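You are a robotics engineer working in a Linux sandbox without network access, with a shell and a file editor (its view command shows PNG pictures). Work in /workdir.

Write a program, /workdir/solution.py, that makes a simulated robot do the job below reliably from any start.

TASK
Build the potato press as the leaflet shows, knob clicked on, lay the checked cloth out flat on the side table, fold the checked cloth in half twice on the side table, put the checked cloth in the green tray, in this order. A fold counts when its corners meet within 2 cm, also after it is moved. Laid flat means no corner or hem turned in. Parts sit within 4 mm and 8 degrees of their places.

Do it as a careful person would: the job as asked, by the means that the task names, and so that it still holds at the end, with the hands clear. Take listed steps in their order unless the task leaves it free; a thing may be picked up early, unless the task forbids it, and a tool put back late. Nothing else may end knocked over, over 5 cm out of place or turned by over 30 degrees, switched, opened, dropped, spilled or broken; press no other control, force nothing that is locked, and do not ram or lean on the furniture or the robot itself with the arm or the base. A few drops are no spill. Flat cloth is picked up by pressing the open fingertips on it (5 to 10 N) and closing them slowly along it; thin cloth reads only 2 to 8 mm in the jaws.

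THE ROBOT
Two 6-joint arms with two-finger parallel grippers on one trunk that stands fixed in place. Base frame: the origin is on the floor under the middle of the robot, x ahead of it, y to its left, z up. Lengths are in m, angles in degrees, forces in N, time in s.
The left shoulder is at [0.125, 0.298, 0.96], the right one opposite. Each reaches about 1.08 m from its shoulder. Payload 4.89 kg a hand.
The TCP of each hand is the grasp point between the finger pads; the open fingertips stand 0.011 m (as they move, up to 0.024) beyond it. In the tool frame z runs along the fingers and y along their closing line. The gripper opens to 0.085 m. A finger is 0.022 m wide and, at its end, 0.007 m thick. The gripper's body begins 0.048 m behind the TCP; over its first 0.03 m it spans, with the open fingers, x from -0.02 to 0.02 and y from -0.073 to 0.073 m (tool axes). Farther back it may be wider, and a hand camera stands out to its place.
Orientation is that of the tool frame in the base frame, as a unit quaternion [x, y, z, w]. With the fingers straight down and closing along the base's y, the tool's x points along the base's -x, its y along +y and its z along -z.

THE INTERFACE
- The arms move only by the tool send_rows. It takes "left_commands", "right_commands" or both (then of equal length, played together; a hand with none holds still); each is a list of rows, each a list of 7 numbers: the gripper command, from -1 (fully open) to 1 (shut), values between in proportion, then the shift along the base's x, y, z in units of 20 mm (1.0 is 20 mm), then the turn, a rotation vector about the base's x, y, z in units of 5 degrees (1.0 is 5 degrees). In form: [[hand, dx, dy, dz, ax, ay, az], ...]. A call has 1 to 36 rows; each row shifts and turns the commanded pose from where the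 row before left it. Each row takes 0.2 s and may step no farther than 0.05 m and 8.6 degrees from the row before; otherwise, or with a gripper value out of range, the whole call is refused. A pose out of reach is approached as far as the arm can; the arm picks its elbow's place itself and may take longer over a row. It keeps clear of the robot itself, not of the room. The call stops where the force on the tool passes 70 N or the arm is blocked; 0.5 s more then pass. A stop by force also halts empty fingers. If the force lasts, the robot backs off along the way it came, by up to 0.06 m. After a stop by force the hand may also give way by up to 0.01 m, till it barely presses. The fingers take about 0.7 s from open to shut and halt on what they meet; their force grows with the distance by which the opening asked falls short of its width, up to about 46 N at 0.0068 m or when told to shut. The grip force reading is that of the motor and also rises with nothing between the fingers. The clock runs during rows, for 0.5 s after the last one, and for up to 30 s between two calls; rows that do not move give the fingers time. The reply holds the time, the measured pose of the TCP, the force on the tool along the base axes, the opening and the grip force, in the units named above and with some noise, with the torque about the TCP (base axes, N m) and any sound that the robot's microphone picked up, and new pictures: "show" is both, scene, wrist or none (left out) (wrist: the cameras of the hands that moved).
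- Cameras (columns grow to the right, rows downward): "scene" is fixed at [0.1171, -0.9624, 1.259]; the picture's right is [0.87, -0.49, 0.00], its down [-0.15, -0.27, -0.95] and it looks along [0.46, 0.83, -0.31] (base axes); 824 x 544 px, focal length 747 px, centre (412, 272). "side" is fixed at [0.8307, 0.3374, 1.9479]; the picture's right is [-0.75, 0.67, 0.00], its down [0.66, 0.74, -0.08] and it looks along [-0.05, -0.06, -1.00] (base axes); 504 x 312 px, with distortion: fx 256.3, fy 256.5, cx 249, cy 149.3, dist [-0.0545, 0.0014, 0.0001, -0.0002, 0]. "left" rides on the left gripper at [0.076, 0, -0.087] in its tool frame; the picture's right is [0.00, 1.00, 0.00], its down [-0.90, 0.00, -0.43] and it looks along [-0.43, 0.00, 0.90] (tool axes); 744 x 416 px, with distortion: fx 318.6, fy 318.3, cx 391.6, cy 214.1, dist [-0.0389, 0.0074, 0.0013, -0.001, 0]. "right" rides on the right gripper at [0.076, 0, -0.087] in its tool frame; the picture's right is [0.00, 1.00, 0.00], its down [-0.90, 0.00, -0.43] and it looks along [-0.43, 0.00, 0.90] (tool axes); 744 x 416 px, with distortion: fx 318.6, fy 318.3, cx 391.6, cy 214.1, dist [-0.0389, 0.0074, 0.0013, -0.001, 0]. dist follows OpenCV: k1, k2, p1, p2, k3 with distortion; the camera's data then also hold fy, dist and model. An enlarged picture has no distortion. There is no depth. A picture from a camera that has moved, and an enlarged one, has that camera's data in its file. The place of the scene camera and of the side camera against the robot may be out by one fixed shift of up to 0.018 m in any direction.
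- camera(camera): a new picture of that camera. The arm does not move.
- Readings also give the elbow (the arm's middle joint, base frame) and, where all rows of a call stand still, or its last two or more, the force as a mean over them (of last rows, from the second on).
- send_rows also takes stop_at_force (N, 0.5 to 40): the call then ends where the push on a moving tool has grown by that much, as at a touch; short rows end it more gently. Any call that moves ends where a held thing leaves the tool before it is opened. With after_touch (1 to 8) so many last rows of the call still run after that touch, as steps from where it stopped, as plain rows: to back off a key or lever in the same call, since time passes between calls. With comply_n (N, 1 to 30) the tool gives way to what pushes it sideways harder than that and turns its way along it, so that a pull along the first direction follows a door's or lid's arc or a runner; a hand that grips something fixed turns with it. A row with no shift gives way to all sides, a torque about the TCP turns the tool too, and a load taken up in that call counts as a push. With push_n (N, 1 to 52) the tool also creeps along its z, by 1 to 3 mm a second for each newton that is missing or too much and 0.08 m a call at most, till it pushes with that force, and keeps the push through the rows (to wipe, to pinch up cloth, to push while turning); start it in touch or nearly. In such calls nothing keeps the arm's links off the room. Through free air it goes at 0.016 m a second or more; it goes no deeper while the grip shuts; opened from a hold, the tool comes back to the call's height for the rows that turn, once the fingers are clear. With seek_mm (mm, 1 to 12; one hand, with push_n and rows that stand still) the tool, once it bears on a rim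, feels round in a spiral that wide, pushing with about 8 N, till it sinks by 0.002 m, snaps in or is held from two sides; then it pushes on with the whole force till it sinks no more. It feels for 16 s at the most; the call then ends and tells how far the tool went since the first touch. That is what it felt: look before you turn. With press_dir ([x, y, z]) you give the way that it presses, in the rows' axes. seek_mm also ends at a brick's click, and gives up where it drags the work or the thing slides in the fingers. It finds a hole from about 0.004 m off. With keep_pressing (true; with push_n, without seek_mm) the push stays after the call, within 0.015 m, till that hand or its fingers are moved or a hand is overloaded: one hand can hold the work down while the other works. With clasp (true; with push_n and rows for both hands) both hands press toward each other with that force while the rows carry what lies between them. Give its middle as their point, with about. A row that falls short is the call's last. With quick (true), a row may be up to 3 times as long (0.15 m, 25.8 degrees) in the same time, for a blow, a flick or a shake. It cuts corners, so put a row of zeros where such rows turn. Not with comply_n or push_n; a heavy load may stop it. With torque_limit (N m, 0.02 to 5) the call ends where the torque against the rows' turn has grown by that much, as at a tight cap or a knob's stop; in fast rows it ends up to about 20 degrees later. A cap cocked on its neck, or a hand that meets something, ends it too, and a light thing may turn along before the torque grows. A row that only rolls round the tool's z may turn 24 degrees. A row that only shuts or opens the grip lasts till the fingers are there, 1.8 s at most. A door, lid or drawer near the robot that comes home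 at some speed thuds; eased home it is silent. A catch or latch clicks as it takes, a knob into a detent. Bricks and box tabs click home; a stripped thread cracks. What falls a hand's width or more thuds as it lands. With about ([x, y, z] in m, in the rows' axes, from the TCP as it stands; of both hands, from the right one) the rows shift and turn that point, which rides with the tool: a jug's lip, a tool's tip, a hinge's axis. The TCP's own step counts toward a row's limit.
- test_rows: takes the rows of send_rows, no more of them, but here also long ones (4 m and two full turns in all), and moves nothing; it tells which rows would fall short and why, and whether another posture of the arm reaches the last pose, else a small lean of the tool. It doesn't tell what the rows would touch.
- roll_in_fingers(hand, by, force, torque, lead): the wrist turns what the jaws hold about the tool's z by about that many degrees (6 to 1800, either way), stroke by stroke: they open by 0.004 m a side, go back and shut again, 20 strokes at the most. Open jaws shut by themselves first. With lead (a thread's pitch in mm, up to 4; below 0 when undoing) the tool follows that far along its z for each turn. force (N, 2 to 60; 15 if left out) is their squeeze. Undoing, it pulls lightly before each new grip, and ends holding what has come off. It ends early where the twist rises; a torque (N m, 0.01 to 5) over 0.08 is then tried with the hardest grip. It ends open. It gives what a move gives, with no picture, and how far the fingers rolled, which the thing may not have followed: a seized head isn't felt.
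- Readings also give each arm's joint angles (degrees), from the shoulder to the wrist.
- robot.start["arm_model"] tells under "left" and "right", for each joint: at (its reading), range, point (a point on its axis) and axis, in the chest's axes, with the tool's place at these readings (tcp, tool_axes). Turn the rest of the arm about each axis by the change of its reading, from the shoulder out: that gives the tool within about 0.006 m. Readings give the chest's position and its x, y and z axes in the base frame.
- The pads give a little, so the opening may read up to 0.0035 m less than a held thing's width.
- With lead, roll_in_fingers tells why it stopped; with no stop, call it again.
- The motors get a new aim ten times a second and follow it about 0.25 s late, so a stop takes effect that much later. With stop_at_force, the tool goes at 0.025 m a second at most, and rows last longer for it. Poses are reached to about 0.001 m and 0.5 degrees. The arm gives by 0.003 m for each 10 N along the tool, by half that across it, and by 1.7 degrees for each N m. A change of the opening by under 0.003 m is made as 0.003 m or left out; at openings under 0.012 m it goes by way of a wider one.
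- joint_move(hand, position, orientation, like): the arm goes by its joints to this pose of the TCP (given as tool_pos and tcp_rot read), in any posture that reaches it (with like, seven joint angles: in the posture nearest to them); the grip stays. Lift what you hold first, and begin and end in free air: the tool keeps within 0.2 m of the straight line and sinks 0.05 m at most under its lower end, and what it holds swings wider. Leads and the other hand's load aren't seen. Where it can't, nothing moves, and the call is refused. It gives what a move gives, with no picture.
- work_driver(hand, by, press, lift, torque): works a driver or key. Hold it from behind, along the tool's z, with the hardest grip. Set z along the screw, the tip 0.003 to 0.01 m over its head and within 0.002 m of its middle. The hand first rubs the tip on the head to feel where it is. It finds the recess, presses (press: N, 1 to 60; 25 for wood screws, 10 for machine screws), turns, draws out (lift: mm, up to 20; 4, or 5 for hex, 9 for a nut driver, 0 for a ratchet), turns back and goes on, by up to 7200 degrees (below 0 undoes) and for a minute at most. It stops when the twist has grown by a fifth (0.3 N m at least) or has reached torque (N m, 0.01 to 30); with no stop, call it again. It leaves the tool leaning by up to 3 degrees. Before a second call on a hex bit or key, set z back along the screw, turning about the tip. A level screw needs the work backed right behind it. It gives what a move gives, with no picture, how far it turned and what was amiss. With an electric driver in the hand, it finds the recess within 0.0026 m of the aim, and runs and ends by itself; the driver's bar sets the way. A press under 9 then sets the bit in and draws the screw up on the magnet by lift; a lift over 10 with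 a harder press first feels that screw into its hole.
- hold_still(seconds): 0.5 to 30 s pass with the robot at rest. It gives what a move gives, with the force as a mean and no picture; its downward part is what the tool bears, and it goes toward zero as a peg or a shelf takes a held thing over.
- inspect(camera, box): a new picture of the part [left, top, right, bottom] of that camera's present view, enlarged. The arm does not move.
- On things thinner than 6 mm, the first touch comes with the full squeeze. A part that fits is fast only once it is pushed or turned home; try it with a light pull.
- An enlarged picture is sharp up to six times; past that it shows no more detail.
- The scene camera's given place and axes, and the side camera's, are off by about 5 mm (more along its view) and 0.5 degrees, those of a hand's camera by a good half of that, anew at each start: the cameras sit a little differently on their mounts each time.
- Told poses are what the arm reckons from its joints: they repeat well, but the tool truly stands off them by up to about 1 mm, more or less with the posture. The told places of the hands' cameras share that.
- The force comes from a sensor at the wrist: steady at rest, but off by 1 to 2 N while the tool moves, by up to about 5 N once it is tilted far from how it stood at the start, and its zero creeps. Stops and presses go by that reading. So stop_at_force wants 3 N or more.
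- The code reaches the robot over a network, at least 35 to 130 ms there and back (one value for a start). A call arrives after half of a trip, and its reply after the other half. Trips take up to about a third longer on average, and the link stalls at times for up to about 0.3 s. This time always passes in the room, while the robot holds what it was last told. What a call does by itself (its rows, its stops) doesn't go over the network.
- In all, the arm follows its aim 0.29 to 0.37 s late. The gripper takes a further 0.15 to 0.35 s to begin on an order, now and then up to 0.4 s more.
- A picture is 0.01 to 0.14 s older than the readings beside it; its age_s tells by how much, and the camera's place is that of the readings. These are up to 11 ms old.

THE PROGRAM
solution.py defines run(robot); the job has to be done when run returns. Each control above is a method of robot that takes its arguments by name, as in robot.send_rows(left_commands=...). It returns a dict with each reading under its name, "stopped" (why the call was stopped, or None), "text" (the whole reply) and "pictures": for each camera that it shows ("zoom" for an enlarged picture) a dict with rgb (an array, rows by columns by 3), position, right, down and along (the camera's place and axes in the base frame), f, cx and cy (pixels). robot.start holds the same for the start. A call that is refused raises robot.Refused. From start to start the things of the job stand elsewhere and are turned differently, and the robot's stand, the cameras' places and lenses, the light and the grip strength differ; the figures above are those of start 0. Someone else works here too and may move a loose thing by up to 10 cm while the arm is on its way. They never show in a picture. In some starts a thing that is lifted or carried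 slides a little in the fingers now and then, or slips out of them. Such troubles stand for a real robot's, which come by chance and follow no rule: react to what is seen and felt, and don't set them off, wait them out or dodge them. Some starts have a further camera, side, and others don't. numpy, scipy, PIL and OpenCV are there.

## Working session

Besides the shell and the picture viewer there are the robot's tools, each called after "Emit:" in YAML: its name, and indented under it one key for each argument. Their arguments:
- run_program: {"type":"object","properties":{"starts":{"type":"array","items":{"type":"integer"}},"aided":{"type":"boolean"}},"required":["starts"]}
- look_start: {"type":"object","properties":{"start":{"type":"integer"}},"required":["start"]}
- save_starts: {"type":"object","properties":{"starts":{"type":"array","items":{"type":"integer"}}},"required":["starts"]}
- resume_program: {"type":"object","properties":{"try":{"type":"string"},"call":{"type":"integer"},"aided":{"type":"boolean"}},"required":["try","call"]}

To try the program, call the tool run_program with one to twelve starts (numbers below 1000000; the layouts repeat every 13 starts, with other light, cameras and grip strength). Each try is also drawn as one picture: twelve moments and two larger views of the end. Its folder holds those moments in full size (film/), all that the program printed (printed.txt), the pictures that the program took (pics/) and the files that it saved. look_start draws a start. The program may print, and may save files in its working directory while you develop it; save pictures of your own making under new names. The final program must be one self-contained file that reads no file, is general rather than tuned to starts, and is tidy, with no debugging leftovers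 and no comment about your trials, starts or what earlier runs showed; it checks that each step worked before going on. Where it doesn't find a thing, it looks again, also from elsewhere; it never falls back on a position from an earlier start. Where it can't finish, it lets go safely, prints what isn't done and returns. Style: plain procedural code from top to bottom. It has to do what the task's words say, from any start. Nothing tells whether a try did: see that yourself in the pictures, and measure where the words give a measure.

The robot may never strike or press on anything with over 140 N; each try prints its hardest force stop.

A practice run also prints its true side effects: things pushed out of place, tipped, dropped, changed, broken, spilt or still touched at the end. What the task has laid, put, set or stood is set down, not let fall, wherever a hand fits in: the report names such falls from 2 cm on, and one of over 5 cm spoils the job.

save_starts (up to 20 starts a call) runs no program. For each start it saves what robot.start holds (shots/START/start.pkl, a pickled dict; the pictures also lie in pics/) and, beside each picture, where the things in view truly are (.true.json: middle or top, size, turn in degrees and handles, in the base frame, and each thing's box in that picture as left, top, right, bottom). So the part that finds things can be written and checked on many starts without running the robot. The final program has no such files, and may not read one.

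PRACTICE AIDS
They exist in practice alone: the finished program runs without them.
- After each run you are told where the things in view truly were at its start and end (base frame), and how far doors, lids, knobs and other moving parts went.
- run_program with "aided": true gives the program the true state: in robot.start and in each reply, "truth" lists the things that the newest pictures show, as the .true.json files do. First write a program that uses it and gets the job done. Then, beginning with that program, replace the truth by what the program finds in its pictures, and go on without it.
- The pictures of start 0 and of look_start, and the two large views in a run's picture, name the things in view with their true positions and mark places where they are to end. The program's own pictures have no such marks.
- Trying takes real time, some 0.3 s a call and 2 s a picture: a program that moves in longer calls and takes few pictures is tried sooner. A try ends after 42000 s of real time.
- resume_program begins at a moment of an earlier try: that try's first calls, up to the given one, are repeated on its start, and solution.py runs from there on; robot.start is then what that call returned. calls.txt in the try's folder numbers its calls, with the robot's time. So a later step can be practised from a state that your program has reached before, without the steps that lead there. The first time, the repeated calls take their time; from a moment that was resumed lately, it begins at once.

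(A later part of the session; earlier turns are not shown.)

View /workdir/m.png

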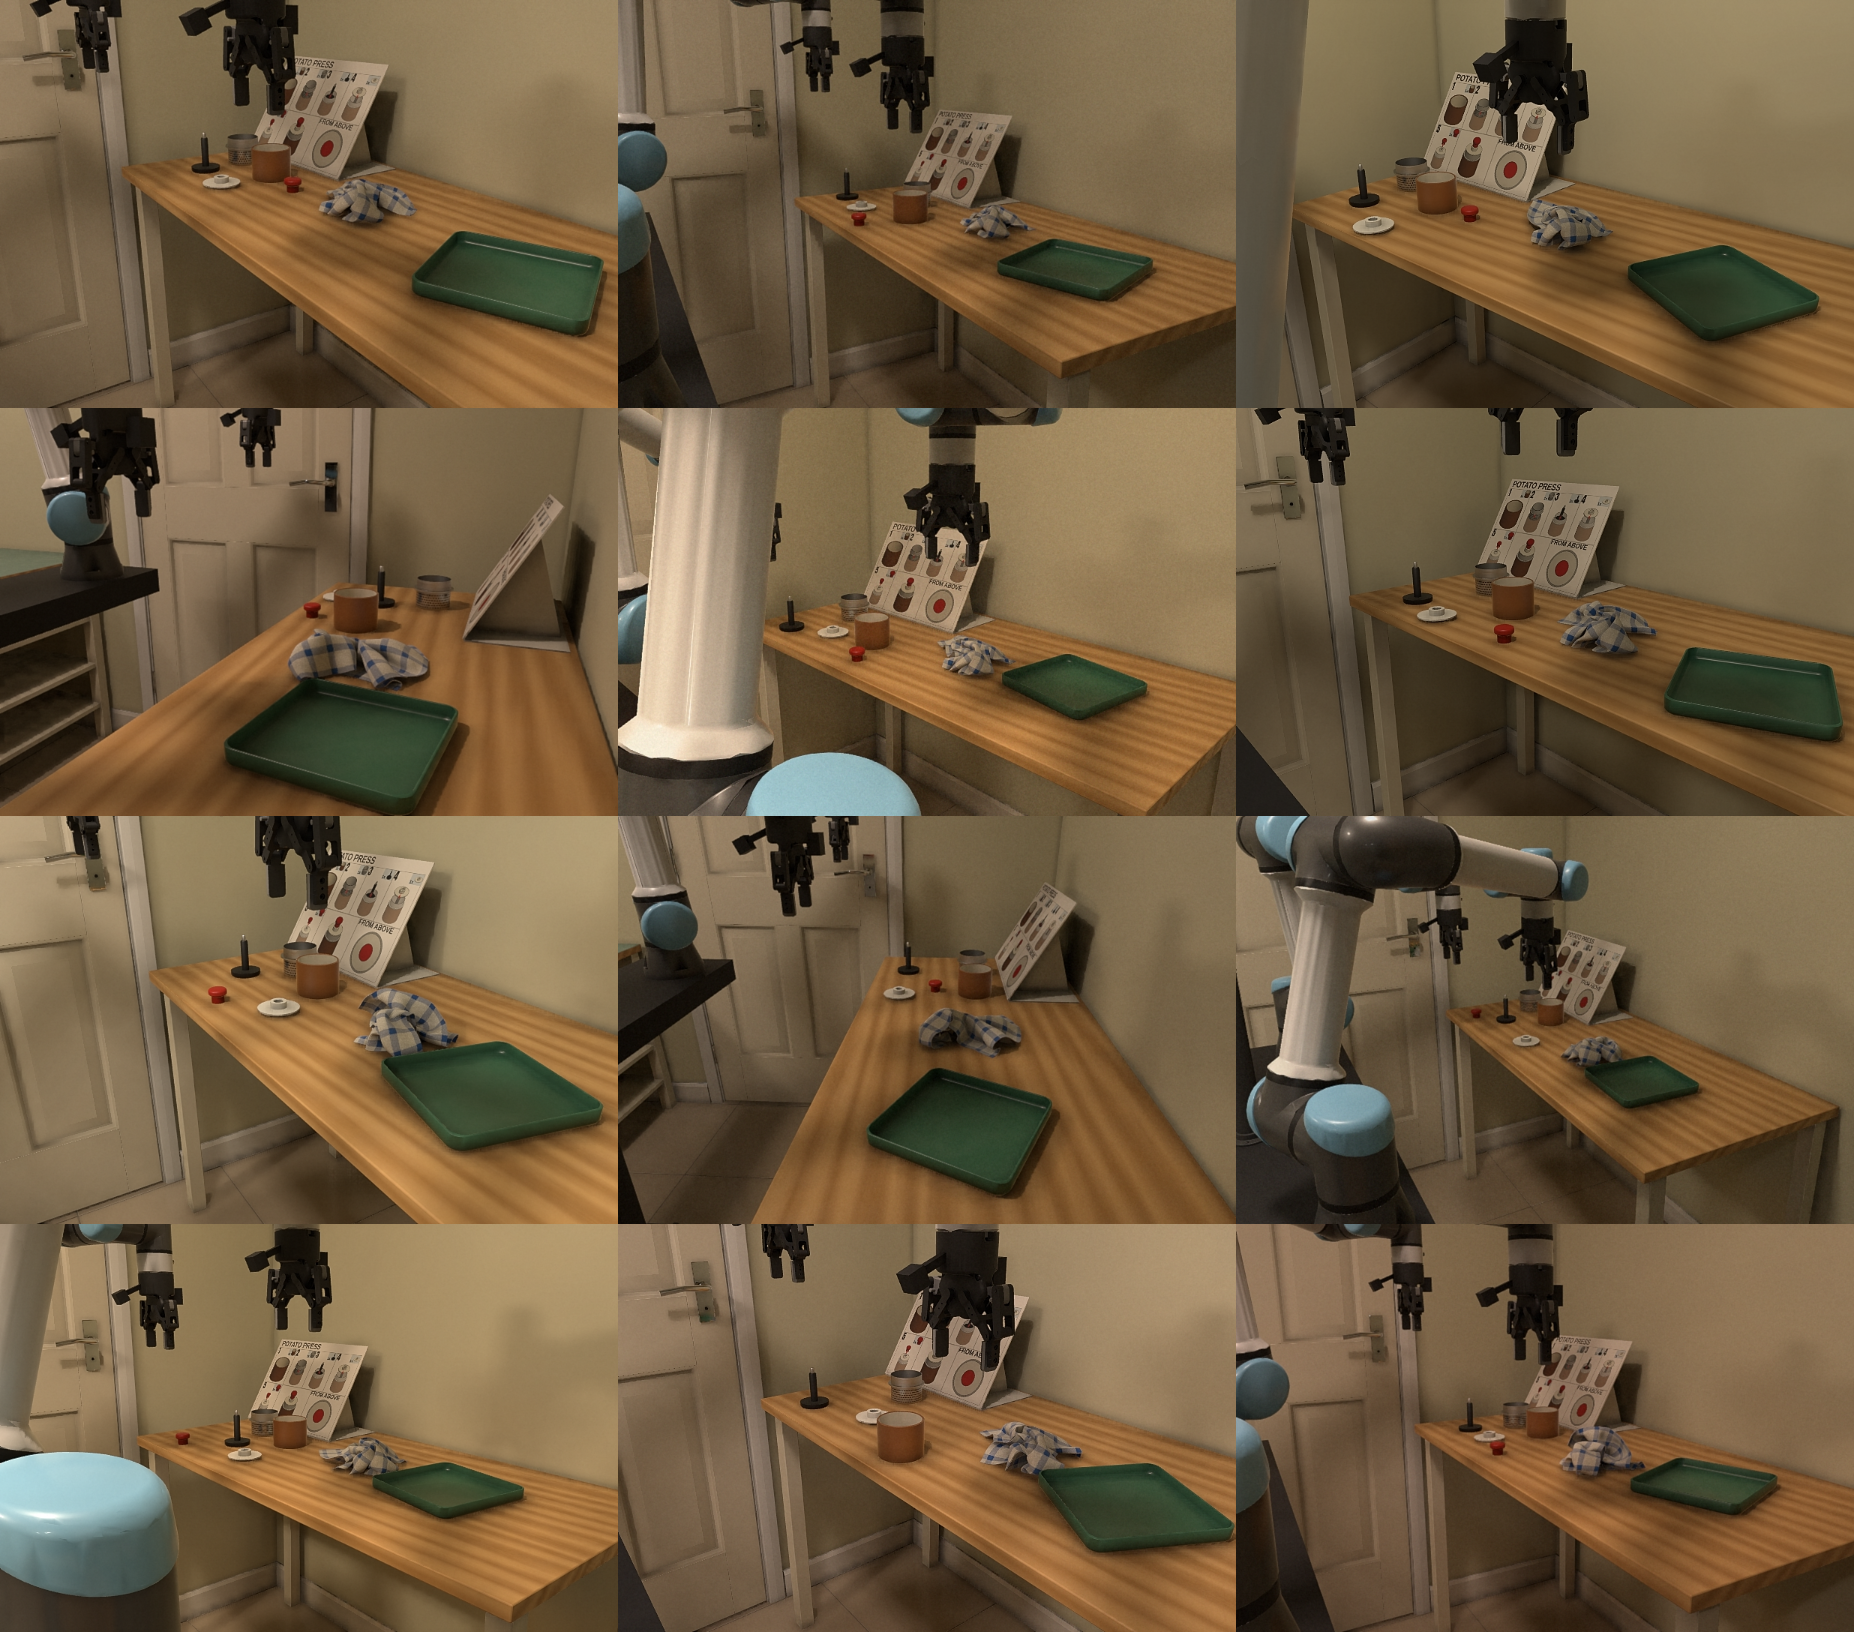

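```bash
mkdir -p /workdir/dev && cd /workdir && cat > dev/base.py <<'EOF'
import numpy as np, cv2, pickle, time
from scipy.spatial.transform import Rotation as Rot

S = {}
def down(yaw=0.0, pitch=0.0, roll=0.0):
    """fingers down; yaw about base z; pitch>0 leans the fingertips forward (+x at yaw 0)"""
    return Rot.from_euler('z', yaw, degrees=True) * Rot.from_euler('x', roll, degrees=True)* Rot.from_euler('y', -pitch, degrees=True) * Rot.from_quat([0, 1, 0, 0])
def note(r):
    S['r'] = r
    return r
def pos(h): return np.array(S['r'][h + '_tool_pos'], float)
def rot(h): return Rot.from_quat(S['r'][h + '_tcp_rot'])
def init(robot):
    S['robot'] = robot; S['r'] = robot.start; S['g'] = {'left': -1.0, 'right': -1.0}; S['n']=0
def rows_to(h, p, R, n, g=None):
    dp = (np.array(p) - pos(h)) / n / 0.02
    dr = (R * rot(h).inv()).as_rotvec(degrees=True) / n / 5
    return [[S['g'][h] if g is None else g, *map(float, dp), *map(float, dr)] for _ in range(n)]
def go(h, p, R=None, step=0.04, **kw):
    R = R or rot(h)
    n = int(max(1, np.ceil(np.linalg.norm(np.array(p) - pos(h)) / step), np.ceil(np.degrees((R * rot(h).inv()).magnitude()) / 8)))
    rows = rows_to(h, p, R, n)
    for i in range(0, n, 36):
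        r = note(S['robot'].send_rows(**{h + '_commands': rows[i:i + 36]}, **kw))
        if r['stopped']: print('stopped', r['stopped']); break
    return r
def grip(h, g, n=1, **kw):
    S['g'][h] = g
    return note(S['robot'].send_rows(**{h + '_commands': [[g, 0, 0, 0, 0, 0, 0]] * n}, **kw))
def snap(c, name=None, box=None):
    r = S['robot'].camera(camera=c) if box is None else S['robot'].inspect(camera=c, box=box)
    p = list(r['pictures'].values())[0]
    S['n']+=1
    pickle.dump(dict(p, truth=r.get('truth')), open(f"p{S['n']:03d}_{name or c}.pkl", 'wb'))
    return p
def truth(name, r=None):
    r = r or S['r']
    t = r['truth']
    t = t['things'] if isinstance(t, dict) else t
    for x in t:
        if x['name'] == name: return x
EOF
cat > dev/e1.py <<'EOF'
def run(robot):
    init(robot)
    print(robot.start.get('truth'))
    r = go('left', [0.85, 0.56, 1.05], down(0, 35))
    print(r['text'])
    p = snap('left')
    t=time.time()
    snap('left', box=[200, 80, 580, 330])
    print('t', time.time()-t)
    r = go('left', [0.80, 0.54, 1.0], down(0, -25))
    print(r['text'])
    snap('left')
    for name, xy in dict(beaker=(0.871,0.436), sieve=(0.883,0.665), plunger=(0.741,0.639), lid=(0.746,0.454), knob=(0.671,0.362)).items():
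        go('left', [xy[0]-0.03, xy[1], 0.90], down(0, 0))
        snap('left', name)
        snap('left', name+'z', box=[290, 110, 490, 290])
    go('left', [0.75, 0.45, 1.05], down(0, 0))
    r = go('right', [0.88, 0.165, 1.0], down(0, -25))
    print(r['text'])
    snap('right')
    snap('right', box=[200, 80, 580, 330])
    snap('side', box=[180, 100, 280, 200])
    for x in (0.9,1.0,1.05,1.1,1.15):
        for h,y in (('left',0.3),('left',0.0),('right',0.0),('right',0.3)):
            rows = rows_to(h,[x,y,0.76],down(),1)
            print(h,x,y,robot.test_rows(**{h+'_commands':rows})['text'][:300])
EOF
cat dev/base.py dev/e1.py > solution.py
```

```text
(no output)
```

Emit:
run_program:
  starts: [0]
  aided: true

```text
start 0: the program ran to its end; ended at 24 s after 45 calls; force stops 0; side effects: none; picture: runs/002_start0/film.png
truly, at the start (base frame, m): press beaker middle [0.871, 0.436, 0.777], turned 27.0 degrees; press sieve middle [0.883, 0.665, 0.775], turned -50.0 degrees; press plunger middle [0.741, 0.639, 0.789], turned 76.0 degrees; guide lid middle [0.746, 0.454, 0.751], turned -90.0 degrees; press knob middle [0.671, 0.362, 0.755], turned -75.0 degrees; checked cloth middle [0.858, 0.165, 0.759], its own corners [[0.773, 0.204, 0.749], [0.833, 0.106, 0.741], [0.955, 0.112, 0.741], [0.897, 0.312, 0.741]], 28% lying open; side table top [0.895, 0.2, 0.74], turned -90.0 degrees; cloth tray top [0.909, -0.182, 0.744], turned -58.0 degrees
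truly, at the end (base frame, m): press beaker middle [0.871, 0.436, 0.777], turned 27.0 degrees; press sieve middle [0.883, 0.665, 0.775], turned -50.0 degrees; press plunger middle [0.741, 0.639, 0.789], turned 76.0 degrees; guide lid middle [0.746, 0.454, 0.751], turned -90.0 degrees; press knob middle [0.671, 0.362, 0.755], turned -75.0 degrees; checked cloth middle [0.858, 0.165, 0.759], its own corners [[0.773, 0.204, 0.749], [0.833, 0.106, 0.741], [0.955, 0.112, 0.741], [0.897, 0.312, 0.741]], 28% lying open; side table top [0.895, 0.2, 0.74], turned -90.0 degrees; cloth tray top [0.909, -0.182, 0.744], turned -58.0 degrees; potato press leaflet middle [1.078, 0.602, 0.873], turned -89.0 degrees; green tray middle [0.909, -0.182, 0.752], turned -58.0 degrees
truly, parts that move: door lever turns from 0 (shut) to 40 (open) degrees: -0 at the start, -0 to -0 on the way, -0 at the end
 is at the shoulder); short by 0.377 m and 11.0 degrees; no clear posture reaches the last pose from here)
right 1.0 0.3 right hand would fall short: row 1 (row 1: joint 3 at its end (1 is at the shoulder); short by 0.468 m and 13.0 degrees; no clear posture reaches the last pose from here)
left 1.05 0.3 left hand would fall short: row 1 (row 1: joint 3 at its end (1 is at the shoulder); short by 0.109 m and 0.0 degrees; no clear posture reaches the last pose from here)
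left 1.05 0.0 left hand would fall short: row 1 (row 1: joint 3 at its end (1 is at the shoulder); short by 0.225 m and 0.0 degrees; no clear posture reaches the last pose from here)
right 1.05 0.0 right hand would fall short: row 1 (row 1: joint 3 at its end (1 is at the shoulder); short by 0.439 m and 12.0 degrees; no clear posture reaches the last pose from here)
right 1.05 0.3 right hand would fall short: row 1 (row 1: joint 3 at its end (1 is at the shoulder); short by 0.502 m and 13.0 degrees; no clear posture reaches the last pose from here)
left 1.1 0.3 left hand would fall short: row 1 (row 1: joint 3 at its end (1 is at the shoulder); short by 0.174 m and 0.0 degrees; no clear posture reaches the last pose from here)
left 1.1 0.0 left hand would fall short: row 1 (row 1: joint 3 at its end (1 is at the shoulder); short by 0.284 m and 0.0 degrees; no clear posture reaches the last pose from here)
right 1.1 0.0 right hand would fall short: row 1 (row 1: joint 3 at its end (1 is at the shoulder); short by 0.488 m and 13.0 degrees; no clear posture reaches the last pose from here)
right 1.1 0.3 right hand would fall short: row 1 (row 1: joint 3 at its end (1 is at the shoulder); short by 0.54 m and 13.0 degrees; no clear posture reaches the last pose from here)
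left 1.15 0.3 left hand would fall short: row 1 (row 1: joint 3 at its end (1 is at the shoulder); short by 0.235 m and 0.0 degrees; no clear posture reaches the last pose from here)
left 1.15 0.0 left hand would fall short: row 1 (row 1: joint 3 at its end (1 is at the shoulder); short by 0.342 m and 0.0 degrees; no clear posture reaches the last pose from here)
right 1.15 0.0 right hand would fall short: row 1 (row 1: joint 3 at its end (1 is at the shoulder); short by 0.53 m and 13.0 degrees; no clear posture reaches the last pose from here)
right 1.15 0.3 right hand would fall short: row 1 (row 1: joint 3 at its end (1 is at the shoulder); short by 0.578 m and 13.0 degrees; no clear posture reaches the last pose from here)
```

```bash
cd /workdir; ls runs runs/002_start0 runs/002_start0/pics; cat runs/002_start0/printed.txt | cut -c1-400 | head -120; cat runs/002_start0/calls.txt | head -30 | cut -c1-200
```

```text
runs:
002_start0

runs/002_start0:
calls.txt
film
film.png
p001_left.pkl
p002_left.pkl
p003_left.pkl
p004_beaker.pkl
p005_beakerz.pkl
p006_sieve.pkl
p007_sievez.pkl
p008_plunger.pkl
p009_plungerz.pkl
p010_lid.pkl
p011_lidz.pkl
p012_knob.pkl
p013_knobz.pkl
p014_right.pkl
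p015_right.pkl
p016_side.pkl
pics
printed.txt
solution.py

runs/002_start0/pics:
000_left.json
000_left.png
000_right.json
000_right.png
000_scene.json
000_scene.png
000_side.json
000_side.png
002_left.json
002_left.png
003_zoom.json
003_zoom.png
006_left.json
006_left.png
008_left.json
008_left.png
009_zoom.json
009_zoom.png
011_left.json
011_left.png
012_zoom.json
012_zoom.png
015_left.json
015_left.png
016_zoom.json
016_zoom.png
018_left.json
018_left.png
019_zoom.json
019_zoom.png
021_left.json
021_left.png
022_zoom.json
022_zoom.png
026_right.json
026_right.png
027_zoom.json
027_zoom.png
028_zoom.json
028_zoom.png
[{'name': 'press beaker', 'centre': [0.871, 0.436, 0.777], 'size': [0.094, 0.094, 0.075], 'yaw': 27.0, 'tilt': 0, 'foot_top_z': [0.74, 0.815]}, {'name': 'press sieve', 'centre': [0.883, 0.665, 0.775], 'size': [0.094, 0.094, 0.07], 'yaw': -50.0, 'tilt': 0, 'foot_top_z': [0.74, 0.81]}, {'name': 'press plunger', 'centre': [0.741, 0.639, 0.789], 'size': [0.072, 0.072, 0.098], 'yaw': 76.0, 'tilt': 0, '
clock: 2.6
left_tool_pos: [0.8497, 0.5602, 1.0501]
left_tcp_rot: [0.001, 0.954, 0.001, 0.299]
left_force: [-0.6, -0.1, -0.3]
left_torque: [0.03, -0.11, 0.02]
left_grip_width: 0.0853
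left_grip_force: 0.0
left_joint angles: [-23.7, 28.3, 0.0, 82.4, 143.3, 76.8, -20.0]
left_elbow: [0.248, 0.495, 1.334]
right_tool_pos: [0.4732, -0.0313, 1.1003]
right_tcp_rot: [0.001, 1.0, 0.0, 0.0]
right_force: [0.0, 0.3, -0.1]
right_torque: [-0.03, 0.02, -0.01]
right_grip_width: 0.0853
right_grip_force: 0.1
right_joint angles: [29.6, 8.3, 0.0, 87.3, 95.7, 90.0, 29.7]
right_elbow: [0.1098, -0.3839, 1.381]
left joints allow a turn about the tool's z of: [150.0, -190.0]
chest position: [-0.0001, -0.0002, 0.9602]
chest axes: [[1.0, -0.0001, 0.0], [0.0001, 1.0, 0.0], [0.0, 0.0, 1.0]]
t 1.122896432876587
clock: 5.3
left_tool_pos: [0.7998, 0.5391, 1.001]
left_tcp_rot: [-0.002, 0.977, 0.002, -0.214]
left_force: [-0.5, -0.7, 0.1]
left_torque: [0.08, -0.04, -0.03]
left_grip_width: 0.0853
left_grip_force: 0.0
left_joint angles: [-17.1, 58.7, 0.0, 19.5, 54.5, 97.2, -15.4]
left_elbow: [0.4089, 0.5198, 1.1811]
right_tool_pos: [0.4731, -0.0314, 1.1003]
right_tcp_rot: [0.001, 1.0, 0.0, 0.001]
right_force: [-0.1, 0.2, -0.2]
right_torque: [-0.02, -0.01, 0.0]
right_grip_width: 0.0853
right_grip_force: 0.1
right_joint angles: [29.6, 8.3, 0.0, 87.3, 95.7, 90.0, 29.7]
right_elbow: [0.1098, -0.3839, 1.381]
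left joints allow a turn about the tool's z of: [160.0, -190.0]
chest position: [-0.0002, -0.0003, 0.9602]
chest axes: [[1.0, -0.0001, 0.0001], [0.0001, 1.0, 0.0001], [-0.0001, -0.0001, 1.0]]
clock: 19.7
left_tool_pos: [0.7501, 0.45, 1.0497]
left_tcp_rot: [0.001, 1.0, -0.002, -0.001]
left_force: [-0.4, 0.3, -0.4]
left_torque: [-0.02, -0.04, 0.02]
left_grip_width: 0.0853
left_grip_force: 0.0
left_joint angles: [-13.7, 26.4, 0.0, 70.7, 97.0, 89.9, -13.8]
left_elbow: [0.245, 0.4581, 1.341]
right_tool_pos: [0.6947, 0.0754, 1.0442]
right_tcp_rot: [-0.001, 0.993, 0.001, -0.116]
right_force: [-0.3, -0.5, -0.1]
right_torque: [0.08, -0.02, -0.02]
right_grip_width: 0.0853
right_grip_force: 0.1
right_joint angles: [26.6, 61.9, 0.0, 7.1, 57.1, 84.0, 25.9]
right_elbow: [0.3919, -0.2459, 1.1599]
right hand out of reach, approached as far as the arm can: row 7 (row 7: joint 3 at its end (1 is at the shoulder); short by 0.018 m and 1.0 degrees)
right joints allow a turn about the tool's z of: [150.0, -200.0]
chest position: [-0.0, -0.0002, 0.9602]
chest axes: [[1.0, 0.0001, -0.0001], [-0.0001, 1.0, 0.0], [0.0001, 0.0, 1.0]]
left 0.9 0.3 every row is in reach
left 0.9 0.0 left hand would fall short: row 1 (row 1: the arm would meet the other arm; short by 0.211 m and 0.0 degrees; no clear posture reaches the last pose from here; it does with the tool turned by [0.0, -30.0, 0.0] degrees about the base axes)
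right 0.9 0.0 right hand would fall short: row 1 (row 1: joint 3 at its end (1 is at the shoulder); short by 0.057 m and 2.0 degrees; no clear posture reaches the last pose from here; it does with the tool turned by [21.0, -21.0, 0.0] degrees about the base axes)
right 0.9 0.3 right hand would fall short: row 1 (row 1: joint 3 at its end (1 is at the shoulder); short by 0.405 m and 13.0 degrees; no clear posture reaches the last pose from here)
left 1.0 0.3 left hand would fall short: row 1 (row 1: joint 3 at its end (1 is at the shoulder); short by 0.035 m and 0.0 degrees; no clear posture reaches the last pose from here; it does with the tool turned by [0.0, -30.0, 0.0] degrees about the base axes)
left 1.0 0.0 left hand would fall short: row 1 (row 1: joint 3 at its end (1 is at the shoulder); short by 0.165 m and 0.0 degrees; no clear posture reaches the last pose from here)
right 1.0 0.0 right hand would fall short: row 1 (row 1: joint 3 at its end (1 is at the shoulder); short by 0.377 m and 11.0 degrees; no clear posture reaches the last pose from here)
right 1.0 0.3 right hand would fall short: row 1 (row 1: joint 3 at its end (1 is at the shoulder); short by 0.468 m and 13.0 degrees; no clear posture reaches the last pose from here)
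left 1.05 0.3 left hand would fall short: row 1 (row 1: joint 3 at its end (1 is at the shoulder); short by 0.109 m and 0.0 degrees; no clear posture reaches the last pose from here)
left 1.05 0.0 left hand would fall short: row 1 (row 1: joint 3 at its end (1 is at the shoulder); short by 0.225 m and 0.0 degrees; no clear posture reaches the last pose from here)
right 1.05 0.0 right hand would fall short: row 1 (row 1: joint 3 at its end (1 is at the shoulder); short by 0.439 m and 12.0 degrees; no clear posture reaches the last pose from here)
right 1.05 0.3 right hand would fall short: row 1 (row 1: joint 3 at its end (1 is at the shoulder); short by 0.502 m and 13.0 degrees; no clear posture reaches the last pose from here)
left 1.1 0.3 left hand would fall short: row 1 (row 1: joint 3 at its end (1 is at the shoulder); short by 0.174 m and 0.0 degrees; no clear posture reaches the last pose from here)
left 1.1 0.0 left hand would fall short: row 1 (row 1: joint 3 at its end (1 is at the shoulder); short by 0.284 m and 0.0 degrees; no clear posture reaches the last pose from here)
right 1.1 0.0 right hand would fall short: row 1 (row 1: joint 3 at its end (1 is at the shoulder); short by 0.488 m and 13.0 degrees; no clear posture reaches the last pose from here)
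right 1.1 0.3 right hand would fall short: row 1 (row 1: joint 3 at its end (1 is at the shoulder); short by 0.54 m and 13.0 degrees; no clear posture reaches the last pose from here)
left 1.15 0.3 left hand would fall short: row 1 (row 1: joint 3 at its end (1 is at the shoulder); short by 0.235 m and 0.0 degrees; no clear posture reaches the last pose from here)
left 1.15 0.0 left hand would fall short: row 1 (row 1: joint 3 at its end (1 is at the shoulder); short by 0.342 m and 0.0 degrees; no clear posture reaches the last pose from here)
right 1.15 0.0 right hand would fall short: row 1 (row 1: joint 3 at its end (1 is at the shoulder); short by 0.53 m and 13.0 degrees; no clear posture reaches the last pose from here)
right 1.15 0.3 right hand would fall short: row 1 (row 1: joint 3 at its end (1 is at the shoulder); short by 0.578 m and 13.0 degrees; no clear posture reaches the last pose from here)
1 2.6 s send_rows
2 2.7 s camera
3 2.9 s inspect
4 5.3 s send_rows
5 5.5 s camera
6 7.0 s send_rows
7 7.2 s camera
8 7.4 s inspect
9 9.4 s send_rows
10 9.5 s camera
11 9.7 s inspect
12 11.3 s send_rows
13 11.4 s camera
14 11.6 s inspect
15 13.4 s send_rows
16 13.5 s camera
17 13.7 s inspect
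18 15.1 s send_rows
19 15.2 s camera
20 15.4 s inspect
21 17.4 s send_rows
22 19.7 s send_rows
23 19.8 s camera
24 20.0 s inspect
25 20.1 s inspect
26 20.3 s test_rows
27 20.4 s test_rows
28 20.6 s test_rows
29 20.8 s test_rows
30 20.9 s test_rows
```

View /workdir/runs/002_start0/pics/003_zoom.png

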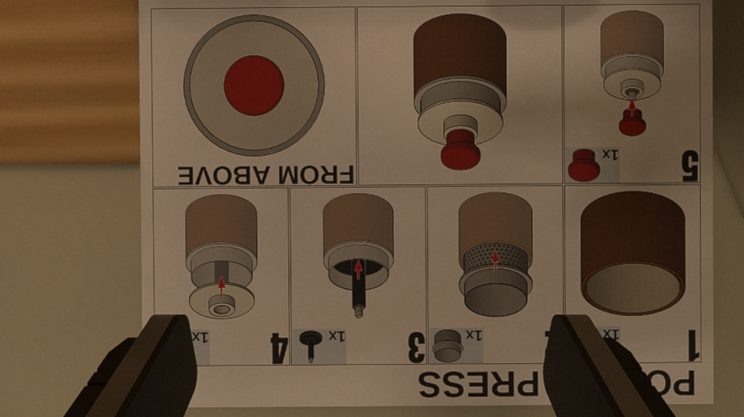

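```bash
cd /workdir/runs/002_start0/pics; cat 003_zoom.json 009_zoom.json; python3 -c "
import cv2,numpy as np
a=[cv2.imread(f'{n}_zoom.png') for n in ['009','012','016','019','022','027']]
print([x.shape for x in a])
a=[cv2.resize(x,(560,504)) for x in a]
cv2.imwrite('/workdir/m.png',np.vstack([np.hstack(a[:3]),np.hstack(a[3:])]))
a=[cv2.imread(f'{n}.png') for n in ['002_left','006_left','018_left','026_right']]
cv2.imwrite('/workdir/m2.png',np.vstack([np.hstack(a[:2]),np.hstack(a[2:])]))
"
```

```text
{"position": [0.7378, 0.5604, 1.0767], "right": [0.0005, 1.0, 0.003], "down": [0.4931, -0.0029, 0.8699], "along": [0.8699, 0.0011, -0.4931], "f": 520.4, "cx": 373.9, "cy": 224.3, "age_s": 0.09}{"position": [0.7659, 0.4375, 0.9858], "right": [0.0026, 1.0, -0.0032], "down": [0.9041, -0.001, 0.4272], "along": [0.4272, -0.0041, -0.9041], "f": 731.3, "cx": 375.3, "cy": 241.5, "age_s": 0.116}[(417, 744, 3), (417, 744, 3), (417, 744, 3), (417, 744, 3), (417, 744, 3), (417, 744, 3)]
```

View /workdir/m.png

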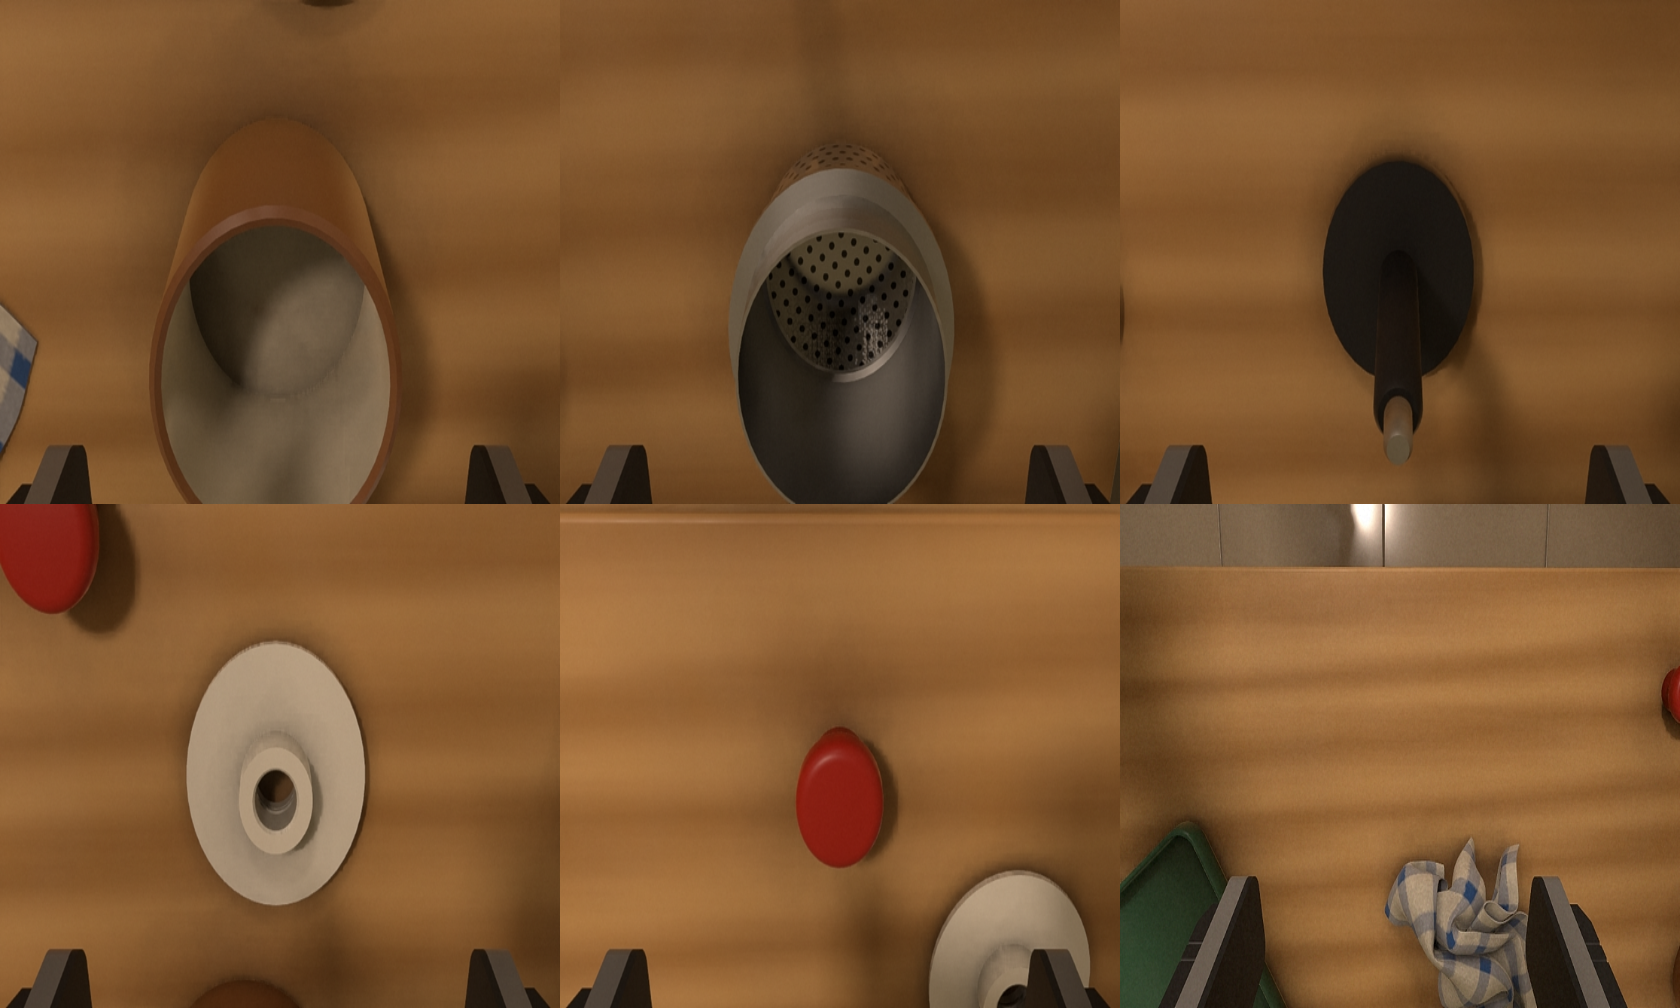

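View /workdir/m2.png

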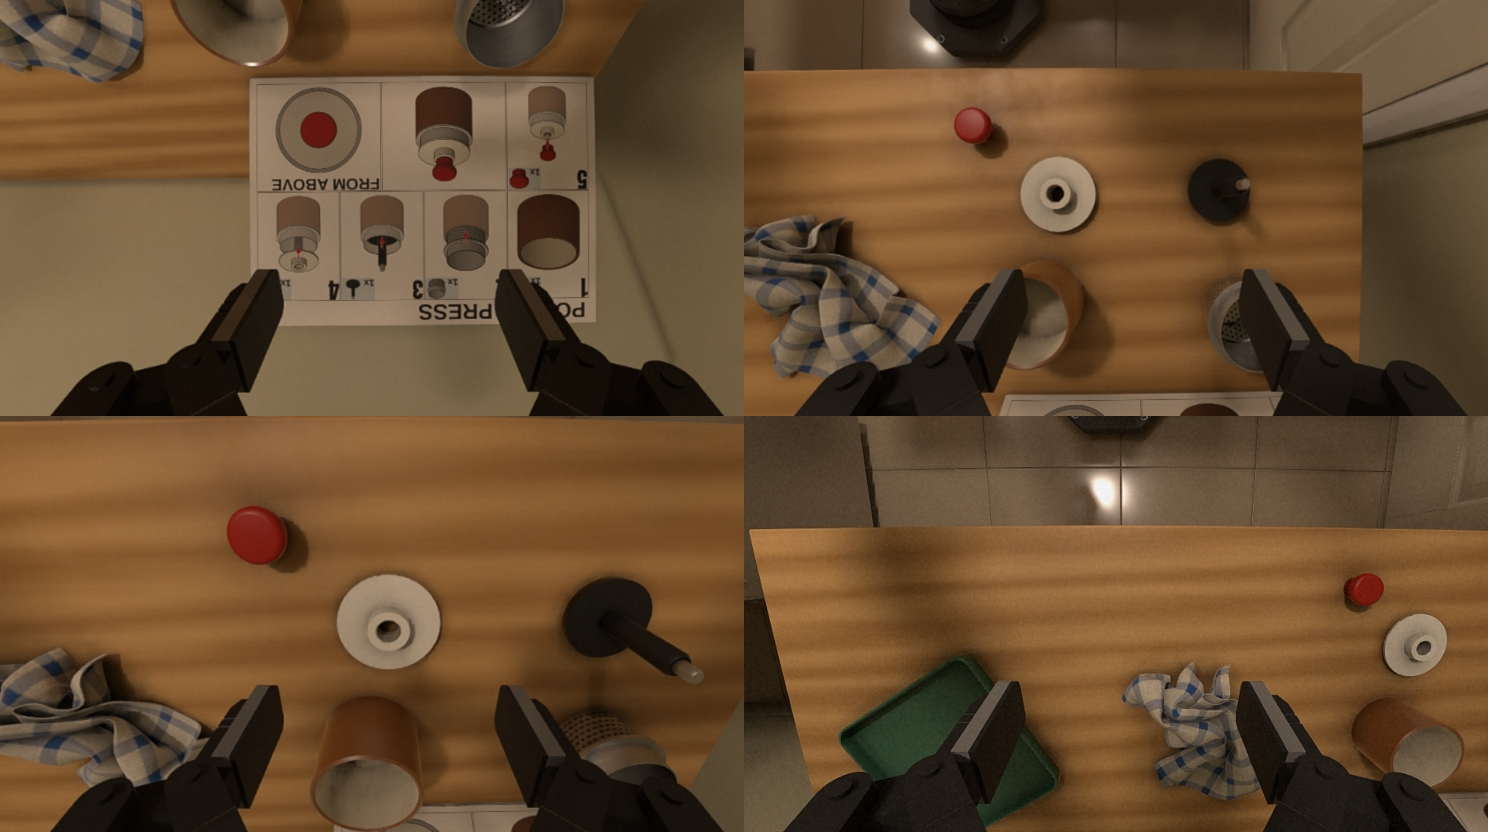

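```bash
cd /workdir && cat > dev/base.py <<'EOF'
import numpy as np, cv2, pickle, time
from scipy.spatial.transform import Rotation as Rot

S = {}
HANDS = ('left', 'right')
def down(yaw=0.0, lean=0.0, toward=0.0):
    """fingers down, turned by yaw about base z, then leant so the tips point toward the heading"""
    a = np.radians(toward)
    return Rot.from_rotvec(np.radians(lean) * np.array([np.sin(a), -np.cos(a), 0])) * Rot.from_euler('z', yaw, degrees=True) * Rot.from_quat([0, 1, 0, 0])
def note(r):
    S['r'] = r
    return r
def pos(h): return np.array(S['r'][h + '_tool_pos'], float)
def rot(h): return Rot.from_quat(S['r'][h + '_tcp_rot'])
def force(h): return np.array(S['r'][h + '_force'], float)
def width(h): return S['r'][h + '_grip_width']
def gcmd(w): return float(np.clip(1 - 2 * w / 0.085, -1, 1))
def init(robot, g=None):
    S['robot'] = robot; S['r'] = robot.start; S['n']=0
    S['g'] = {h: (1.0 if width(h) < 0.012 else gcmd(width(h))) for h in HANDS}
def slack(h, p, R):
    z = R.apply([0, 0, 1]); s = 1 if h == 'left' else -1
    w = np.array(p) - 0.242 * z - [0.06, 0.42 * s, 0.96]
    a = np.arctan2(w[1], w[0]) + s * np.arcsin(0.134 / np.hypot(w[0], w[1]))
    n = np.array([-np.sin(a), np.cos(a), 0])
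    e = np.cross(z, n); e /= np.linalg.norm(e)
    w4 = w - 0.1 * e
    return 0.816 - np.linalg.norm(w4 - (w4 @ n) * n)
def play(paths, step=0.04, turn=8.0, **kw):
    """paths: hand -> list of (p, R) or (p, R, g)"""
    rows = {h: [] for h in paths}
    cur = {h: (pos(h), rot(h)) for h in paths}
    for k in range(len(next(iter(paths.values())))):
        n = 1; d = {}
        for h in paths:
            w = paths[h][k]
            p = np.array(w[0], float); R = w[1] if w[1] is not None else cur[h][1]
            g = w[2] if len(w) > 2 else S['g'][h]
            d[h] = (p - cur[h][0], (R * cur[h][1].inv()).as_rotvec(degrees=True), S['g'][h], g)
            n = max(n, int(np.ceil(np.linalg.norm(d[h][0]) / step)), int(np.ceil(np.linalg.norm(d[h][1]) / turn)))
            cur[h] = (p, R); S['g'][h] = g
        for h in paths:
            dp, dr, g0, g1 = d[h]
            rows[h] += [[float(g0 + (g1 - g0) * (i + 1) / n), *map(float, dp / n / 0.02), *map(float, dr / n / 5)] for i in range(n)]
    N = len(next(iter(rows.values())))
    for i in range(0, N, 36):
        r = note(S['robot'].send_rows(**{h + '_commands': rows[h][i:i + 36] for h in paths}, **kw))
        odd = [l for l in r['text'].split('\n') if 'reach' in l or 'short' in l]
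        if odd: print('ODD', odd)
        if r['stopped']:
            print('stopped', r['stopped']); break
    return r
def go(h, p, R=None, g=None, **kw):
    return play({h: [(p, R) if g is None else (p, R, g)]}, **kw)
def grip(hs, g, n=1, **kw):
    hs = [hs] if isinstance(hs, str) else hs
    rows = {h + '_commands': [[float(S['g'][h] + (g - S['g'][h]) * (i + 1) / n), 0, 0, 0, 0, 0, 0] for i in range(n)] for h in hs}
    for h in hs: S['g'][h] = g
    return note(S['robot'].send_rows(**rows, **kw))
def snap(c, name=None, box=None):
    r = S['robot'].camera(camera=c) if box is None else S['robot'].inspect(camera=c, box=box)
    p = list(r['pictures'].values())[0]
    S['n']+=1
    S['t'] = r.get('truth')
    pickle.dump(dict(p, truth=r.get('truth')), open(f"p{S['n']:03d}_{name or c}.pkl", 'wb'))
    return p
def truth(name):
    for x in S.get('t') or S['robot'].start['truth']:
        if x['name'] == name: return x
def st(h, tag=''):
    print(tag, h, 't', S['r']['clock'], pos(h), 'F', force(h), 'w', width(h), 'gf', S['r'][h + '_grip_force'], S['r']['stopped'])
def ct(tag=''):
    t = truth('checked cloth')
    print(tag, t and {k: t[k] for k in t if k in ('own_corners', 'lies_open', 'top_z', 'centre')})
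EOF
cat > dev/mont.py <<'EOF'
import sys,glob,cv2,numpy as np,pickle,os
d=sys.argv[1]; cols=int(sys.argv[2]) if len(sys.argv)>2 else 3
sel=sys.argv[3] if len(sys.argv)>3 else ':'
W=int(sys.argv[4]) if len(sys.argv)>4 else 600
d=glob.glob(f'/workdir/runs/{d}*')[0]
fs=[f for f in sorted(glob.glob(d+'/pics/*.png')) if not os.path.basename(f).startswith('000')]
if ':' in sel: fs=eval(f'fs[{sel}]')
else: fs=[f for f in fs if int(os.path.basename(f).split('_')[0]) in eval(f'[{sel}]')]
H=int(W*0.58)
ims=[]
for f in fs:
    im=cv2.imread(f); s=min(W/im.shape[1],H/im.shape[0]); im=cv2.resize(im,None,fx=s,fy=s,interpolation=cv2.INTER_AREA)
    c=np.zeros((H,W,3),np.uint8); c[:im.shape[0],:im.shape[1]]=im[:H,:W]
    c=cv2.convertScaleAbs(c,alpha=1.25)
    cv2.putText(c,os.path.basename(f)[:-4],(4,16),0,0.5,(0,255,255),1); ims.append(c)
while len(ims)%cols: ims.append(np.zeros_like(ims[0]))
cv2.imwrite('/workdir/m.png',np.vstack([np.hstack(ims[i:i+cols]) for i in range(0,len(ims),cols)]))
print(len(fs))
EOF
cat > /tmp/k.py <<'EOF'
exec(open('/workdir/dev/base.py').read())
print(slack('left',[1.0,0.3,0.76],down()), slack('right',[0.9,0,0.76],down()), slack('left',[0.7998, 0.5391, 1.001],down(0,-25)),slack('right',[0.6947, 0.0754, 1.0442],down(0,-13.3)))
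for h in HANDS:
  for lean in (0,15,30,45):
    for z in (0.76,0.95,1.15):
      o=[]
      for y in (-0.1,0,0.1,0.2,0.3,0.4,0.6):
        xs=[x for x in np.arange(0.4,1.3,0.01) if slack(h,[x,y,z],down(0,lean,np.degrees(np.arctan2(y-(0.42 if h=='left' else -0.42),x-0.06))))>0.01]
        o.append(round(float(max(xs)),2) if xs else None)
      print(h,lean,z,o)
EOF
python3 /tmp/k.py
cat > dev/e2.py <<'EOF'
def run(robot):
    init(robot)
    t0=time.time()
    c = np.array(truth('checked cloth')['own_corners']); m=np.array(truth('checked cloth')['centre'])
    d = (m - c[3])[:2]; d/=np.linalg.norm(d)
    p = c[3,:2] + 0.03*d
    yaw = np.degrees(np.arctan2(d[1], d[0])) + 90
    print(yaw)
    R = down(yaw)
    go('left', [*p, 0.9], R, gcmd(0.035))
    go('left', [*p, 0.785], R)
    snap('left'); st('left')
    go('left', [*p, 0.74], R, step=0.005, stop_at_force=4); st('left','touch')
    snap('left')
    grip('left', 1.0, 10, push_n=7); st('left','shut'); print(S['r']['text'])
    snap('left'); ct()
    print('real', time.time()-t0)
    go('left', [*p, 0.85], R, step=0.02); st('left')
    snap('left'); ct()
    go('left', [0.8,0.25, 1.25], down(0,0), step=0.03); st('left')
    robot.hold_still(seconds=1)
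    snap('scene'); ct()
    print('real', time.time()-t0)
    go('right', [0.62,-0.05,1.05], down(55, 65, 55))
    snap('right'); ct()
    for k in range(3):
        go('left', [0.8,0.25, 1.25], down(-45*(k+1),0))
        snap('right'); ct()
    print('real', time.time()-t0)
EOF
cat dev/base.py dev/e2.py > solution.py
```

```text
-0.02315831596304374 -0.014602230791608717 0.009241045973310547 0.0003244206499048996
left 0 0.76 [0.81, 0.87, 0.91, 0.94, 0.96, 0.97, 0.95]
left 0 0.95 [0.77, 0.83, 0.88, 0.91, 0.93, 0.94, 0.92]
left 0 1.15 [0.65, 0.73, 0.78, 0.82, 0.84, 0.85, 0.83]
left 15 0.76 [0.88, 0.94, 0.98, 1.01, 1.02, 1.03, 1.01]
left 15 0.95 [0.85, 0.91, 0.95, 0.98, 1.0, 1.01, 0.99]
left 15 1.15 [0.75, 0.82, 0.87, 0.9, 0.92, 0.93, 0.91]
left 30 0.76 [0.94, 0.99, 1.03, 1.05, 1.07, 1.08, 1.06]
left 30 0.95 [0.92, 0.97, 1.01, 1.04, 1.06, 1.06, 1.05]
left 30 1.15 [0.84, 0.9, 0.94, 0.97, 0.99, 1.0, 0.98]
left 45 0.76 [0.97, 1.02, 1.06, 1.08, 1.1, 1.11, 1.09]
left 45 0.95 [0.97, 1.02, 1.06, 1.09, 1.1, 1.11, 1.09]
left 45 1.15 [0.91, 0.97, 1.01, 1.04, 1.05, 1.06, 1.04]
right 0 0.76 [0.91, 0.87, 0.81, 0.73, 0.62, 0.46, None]
right 0 0.95 [0.88, 0.83, 0.77, 0.68, 0.56, None, None]
right 0 1.15 [0.78, 0.73, 0.65, 0.55, None, None, None]
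right 15 0.76 [0.98, 0.94, 0.88, 0.81, 0.71, 0.58, None]
right 15 0.95 [0.95, 0.91, 0.85, 0.78, 0.68, 0.54, None]
right 15 1.15 [0.87, 0.82, 0.75, 0.67, 0.55, None, None]
right 30 0.76 [1.03, 0.99, 0.94, 0.87, 0.78, 0.67, None]
right 30 0.95 [1.01, 0.97, 0.92, 0.85, 0.76, 0.64, None]
right 30 1.15 [0.94, 0.9, 0.84, 0.77, 0.67, 0.52, None]
right 45 0.76 [1.06, 1.02, 0.97, 0.91, 0.82, 0.71, None]
right 45 0.95 [1.06, 1.02, 0.97, 0.91, 0.82, 0.72, None]
right 45 1.15 [1.01, 0.97, 0.91, 0.85, 0.76, 0.64, None]
```

Emit:
run_program:
  starts: [0]
  aided: true

```text
start 0: the program ran to its end; ended at 26 s after 20 calls; force stops 0; side effects: wring cloth is still touched; picture: runs/003_start0/film.png
truly, at the start (base frame, m): press beaker middle [0.871, 0.436, 0.777], turned 27.0 degrees; press sieve middle [0.883, 0.665, 0.775], turned -50.0 degrees; press plunger middle [0.741, 0.639, 0.789], turned 76.0 degrees; guide lid middle [0.746, 0.454, 0.751], turned -90.0 degrees; press knob middle [0.671, 0.362, 0.755], turned -75.0 degrees; checked cloth middle [0.858, 0.165, 0.759], its own corners [[0.773, 0.204, 0.749], [0.833, 0.106, 0.741], [0.955, 0.112, 0.741], [0.897, 0.312, 0.741]], 28% lying open; side table top [0.895, 0.2, 0.74], turned -90.0 degrees; cloth tray top [0.909, -0.182, 0.744], turned -58.0 degrees
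truly, at the end (base frame, m): press beaker middle [0.871, 0.436, 0.777], turned 27.0 degrees; press sieve middle [0.883, 0.665, 0.775], turned -50.0 degrees; press plunger middle [0.741, 0.639, 0.789], turned 76.0 degrees; guide lid middle [0.746, 0.454, 0.751], turned -90.0 degrees; press knob middle [0.671, 0.362, 0.755], turned -75.0 degrees; checked cloth middle [0.799, 0.254, 0.982], its own corners [[0.791, 0.225, 0.928], [0.833, 0.29, 0.773], [0.726, 0.221, 0.896], [0.808, 0.262, 1.187]], 15% lying open; side table top [0.895, 0.2, 0.74], turned -90.0 degrees; cloth tray top [0.909, -0.182, 0.744], turned -58.0 degrees; green tray middle [0.909, -0.182, 0.752], turned -58.0 degrees
0]
right_mean force: [-0.18, 0.03, -0.11]
right_torque: [0.0, -0.01, 0.01]
right_grip_width: 0.0853
right_grip_force: 0.1
right_joint angles: [29.6, 8.3, 0.0, 87.3, 95.6, 90.0, 29.7]
right_elbow: [0.1098, -0.3839, 1.381]
left joints allow a turn about the tool's z of: [160.0, -190.0]
chest position: [-0.0003, -0.0003, 0.9602]
chest axes: [[1.0, 0.0, 0.0003], [0.0, 1.0, 0.0001], [-0.0003, -0.0001, 1.0]]
 {'centre': [0.859, 0.168, 0.759], 'top_z': 0.803, 'own_corners': [[0.772, 0.204, 0.749], [0.833, 0.105, 0.741], [0.955, 0.112, 0.741], [0.894, 0.3, 0.741]], 'lies_open': 0.28}
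real 79.93242406845093
 left t 12.3 [0.8887 0.2835 0.8459] F [ 0.3  0.2 -1. ] w 0.0017 gf 46.0 None
 {'centre': [0.859, 0.168, 0.765], 'top_z': 0.835, 'own_corners': [[0.771, 0.204, 0.749], [0.833, 0.105, 0.741], [0.958, 0.115, 0.741], [0.892, 0.3, 0.818]], 'lies_open': 0.27}
ODD ['left hand out of reach, approached as far as the arm can: row 13 (row 13: joint 3 at its end (1 is at the shoulder); short by 0.011 m and 0.0 degrees)']
 left t 16.2 [0.8074 0.2529 1.2112] F [ 0.   0.1 -0.3] w 0.0017 gf 45.4 None
 {'centre': [0.804, 0.254, 0.968], 'top_z': 1.199, 'own_corners': [[0.82, 0.236, 0.915], [0.792, 0.298, 0.759], [0.789, 0.188, 0.878], [0.805, 0.265, 1.174]], 'lies_open': 0.15}
real 168.0648274421692
 {'centre': [0.805, 0.253, 0.968], 'top_z': 1.199, 'own_corners': [[0.822, 0.23, 0.915], [0.793, 0.3, 0.759], [0.784, 0.186, 0.879], [0.806, 0.265, 1.174]], 'lies_open': 0.15}
ODD ['left hand out of reach, approached as far as the arm can: row 2 (row 2: joint 3 at its end (1 is at the shoulder); short by 0.008 m and 7.0 degrees)']
 {'centre': [0.802, 0.254, 0.973], 'top_z': 1.205, 'own_corners': [[0.814, 0.228, 0.92], [0.8, 0.303, 0.764], [0.77, 0.189, 0.885], [0.804, 0.266, 1.179]], 'lies_open': 0.15}
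ODD ['left hand out of reach, approached as far as the arm can: row 3 (row 3: joint 3 at its end (1 is at the shoulder); short by 0.005 m and 7.0 degrees)']
 {'centre': [0.799, 0.254, 0.978], 'top_z': 1.21, 'own_corners': [[0.804, 0.227, 0.925], [0.816, 0.301, 0.769], [0.745, 0.199, 0.892], [0.805, 0.265, 1.184]], 'lies_open': 0.15}
ODD ['left hand out of reach, approached as far as the arm can: row 3 (row 3: joint 3 at its end (1 is at the shoulder); short by 0.003 m and 4.0 degrees)']
 {'centre': [0.799, 0.254, 0.981], 'top_z': 1.213, 'own_corners': [[0.792, 0.224, 0.928], [0.832, 0.292, 0.773], [0.727, 0.222, 0.896], [0.808, 0.262, 1.187]], 'lies_open': 0.15}
real 250.27734470367432
```

```bash
cd /workdir; ls runs; python3 dev/mont.py 003
```

```text
002_start0
003_start0
9
```

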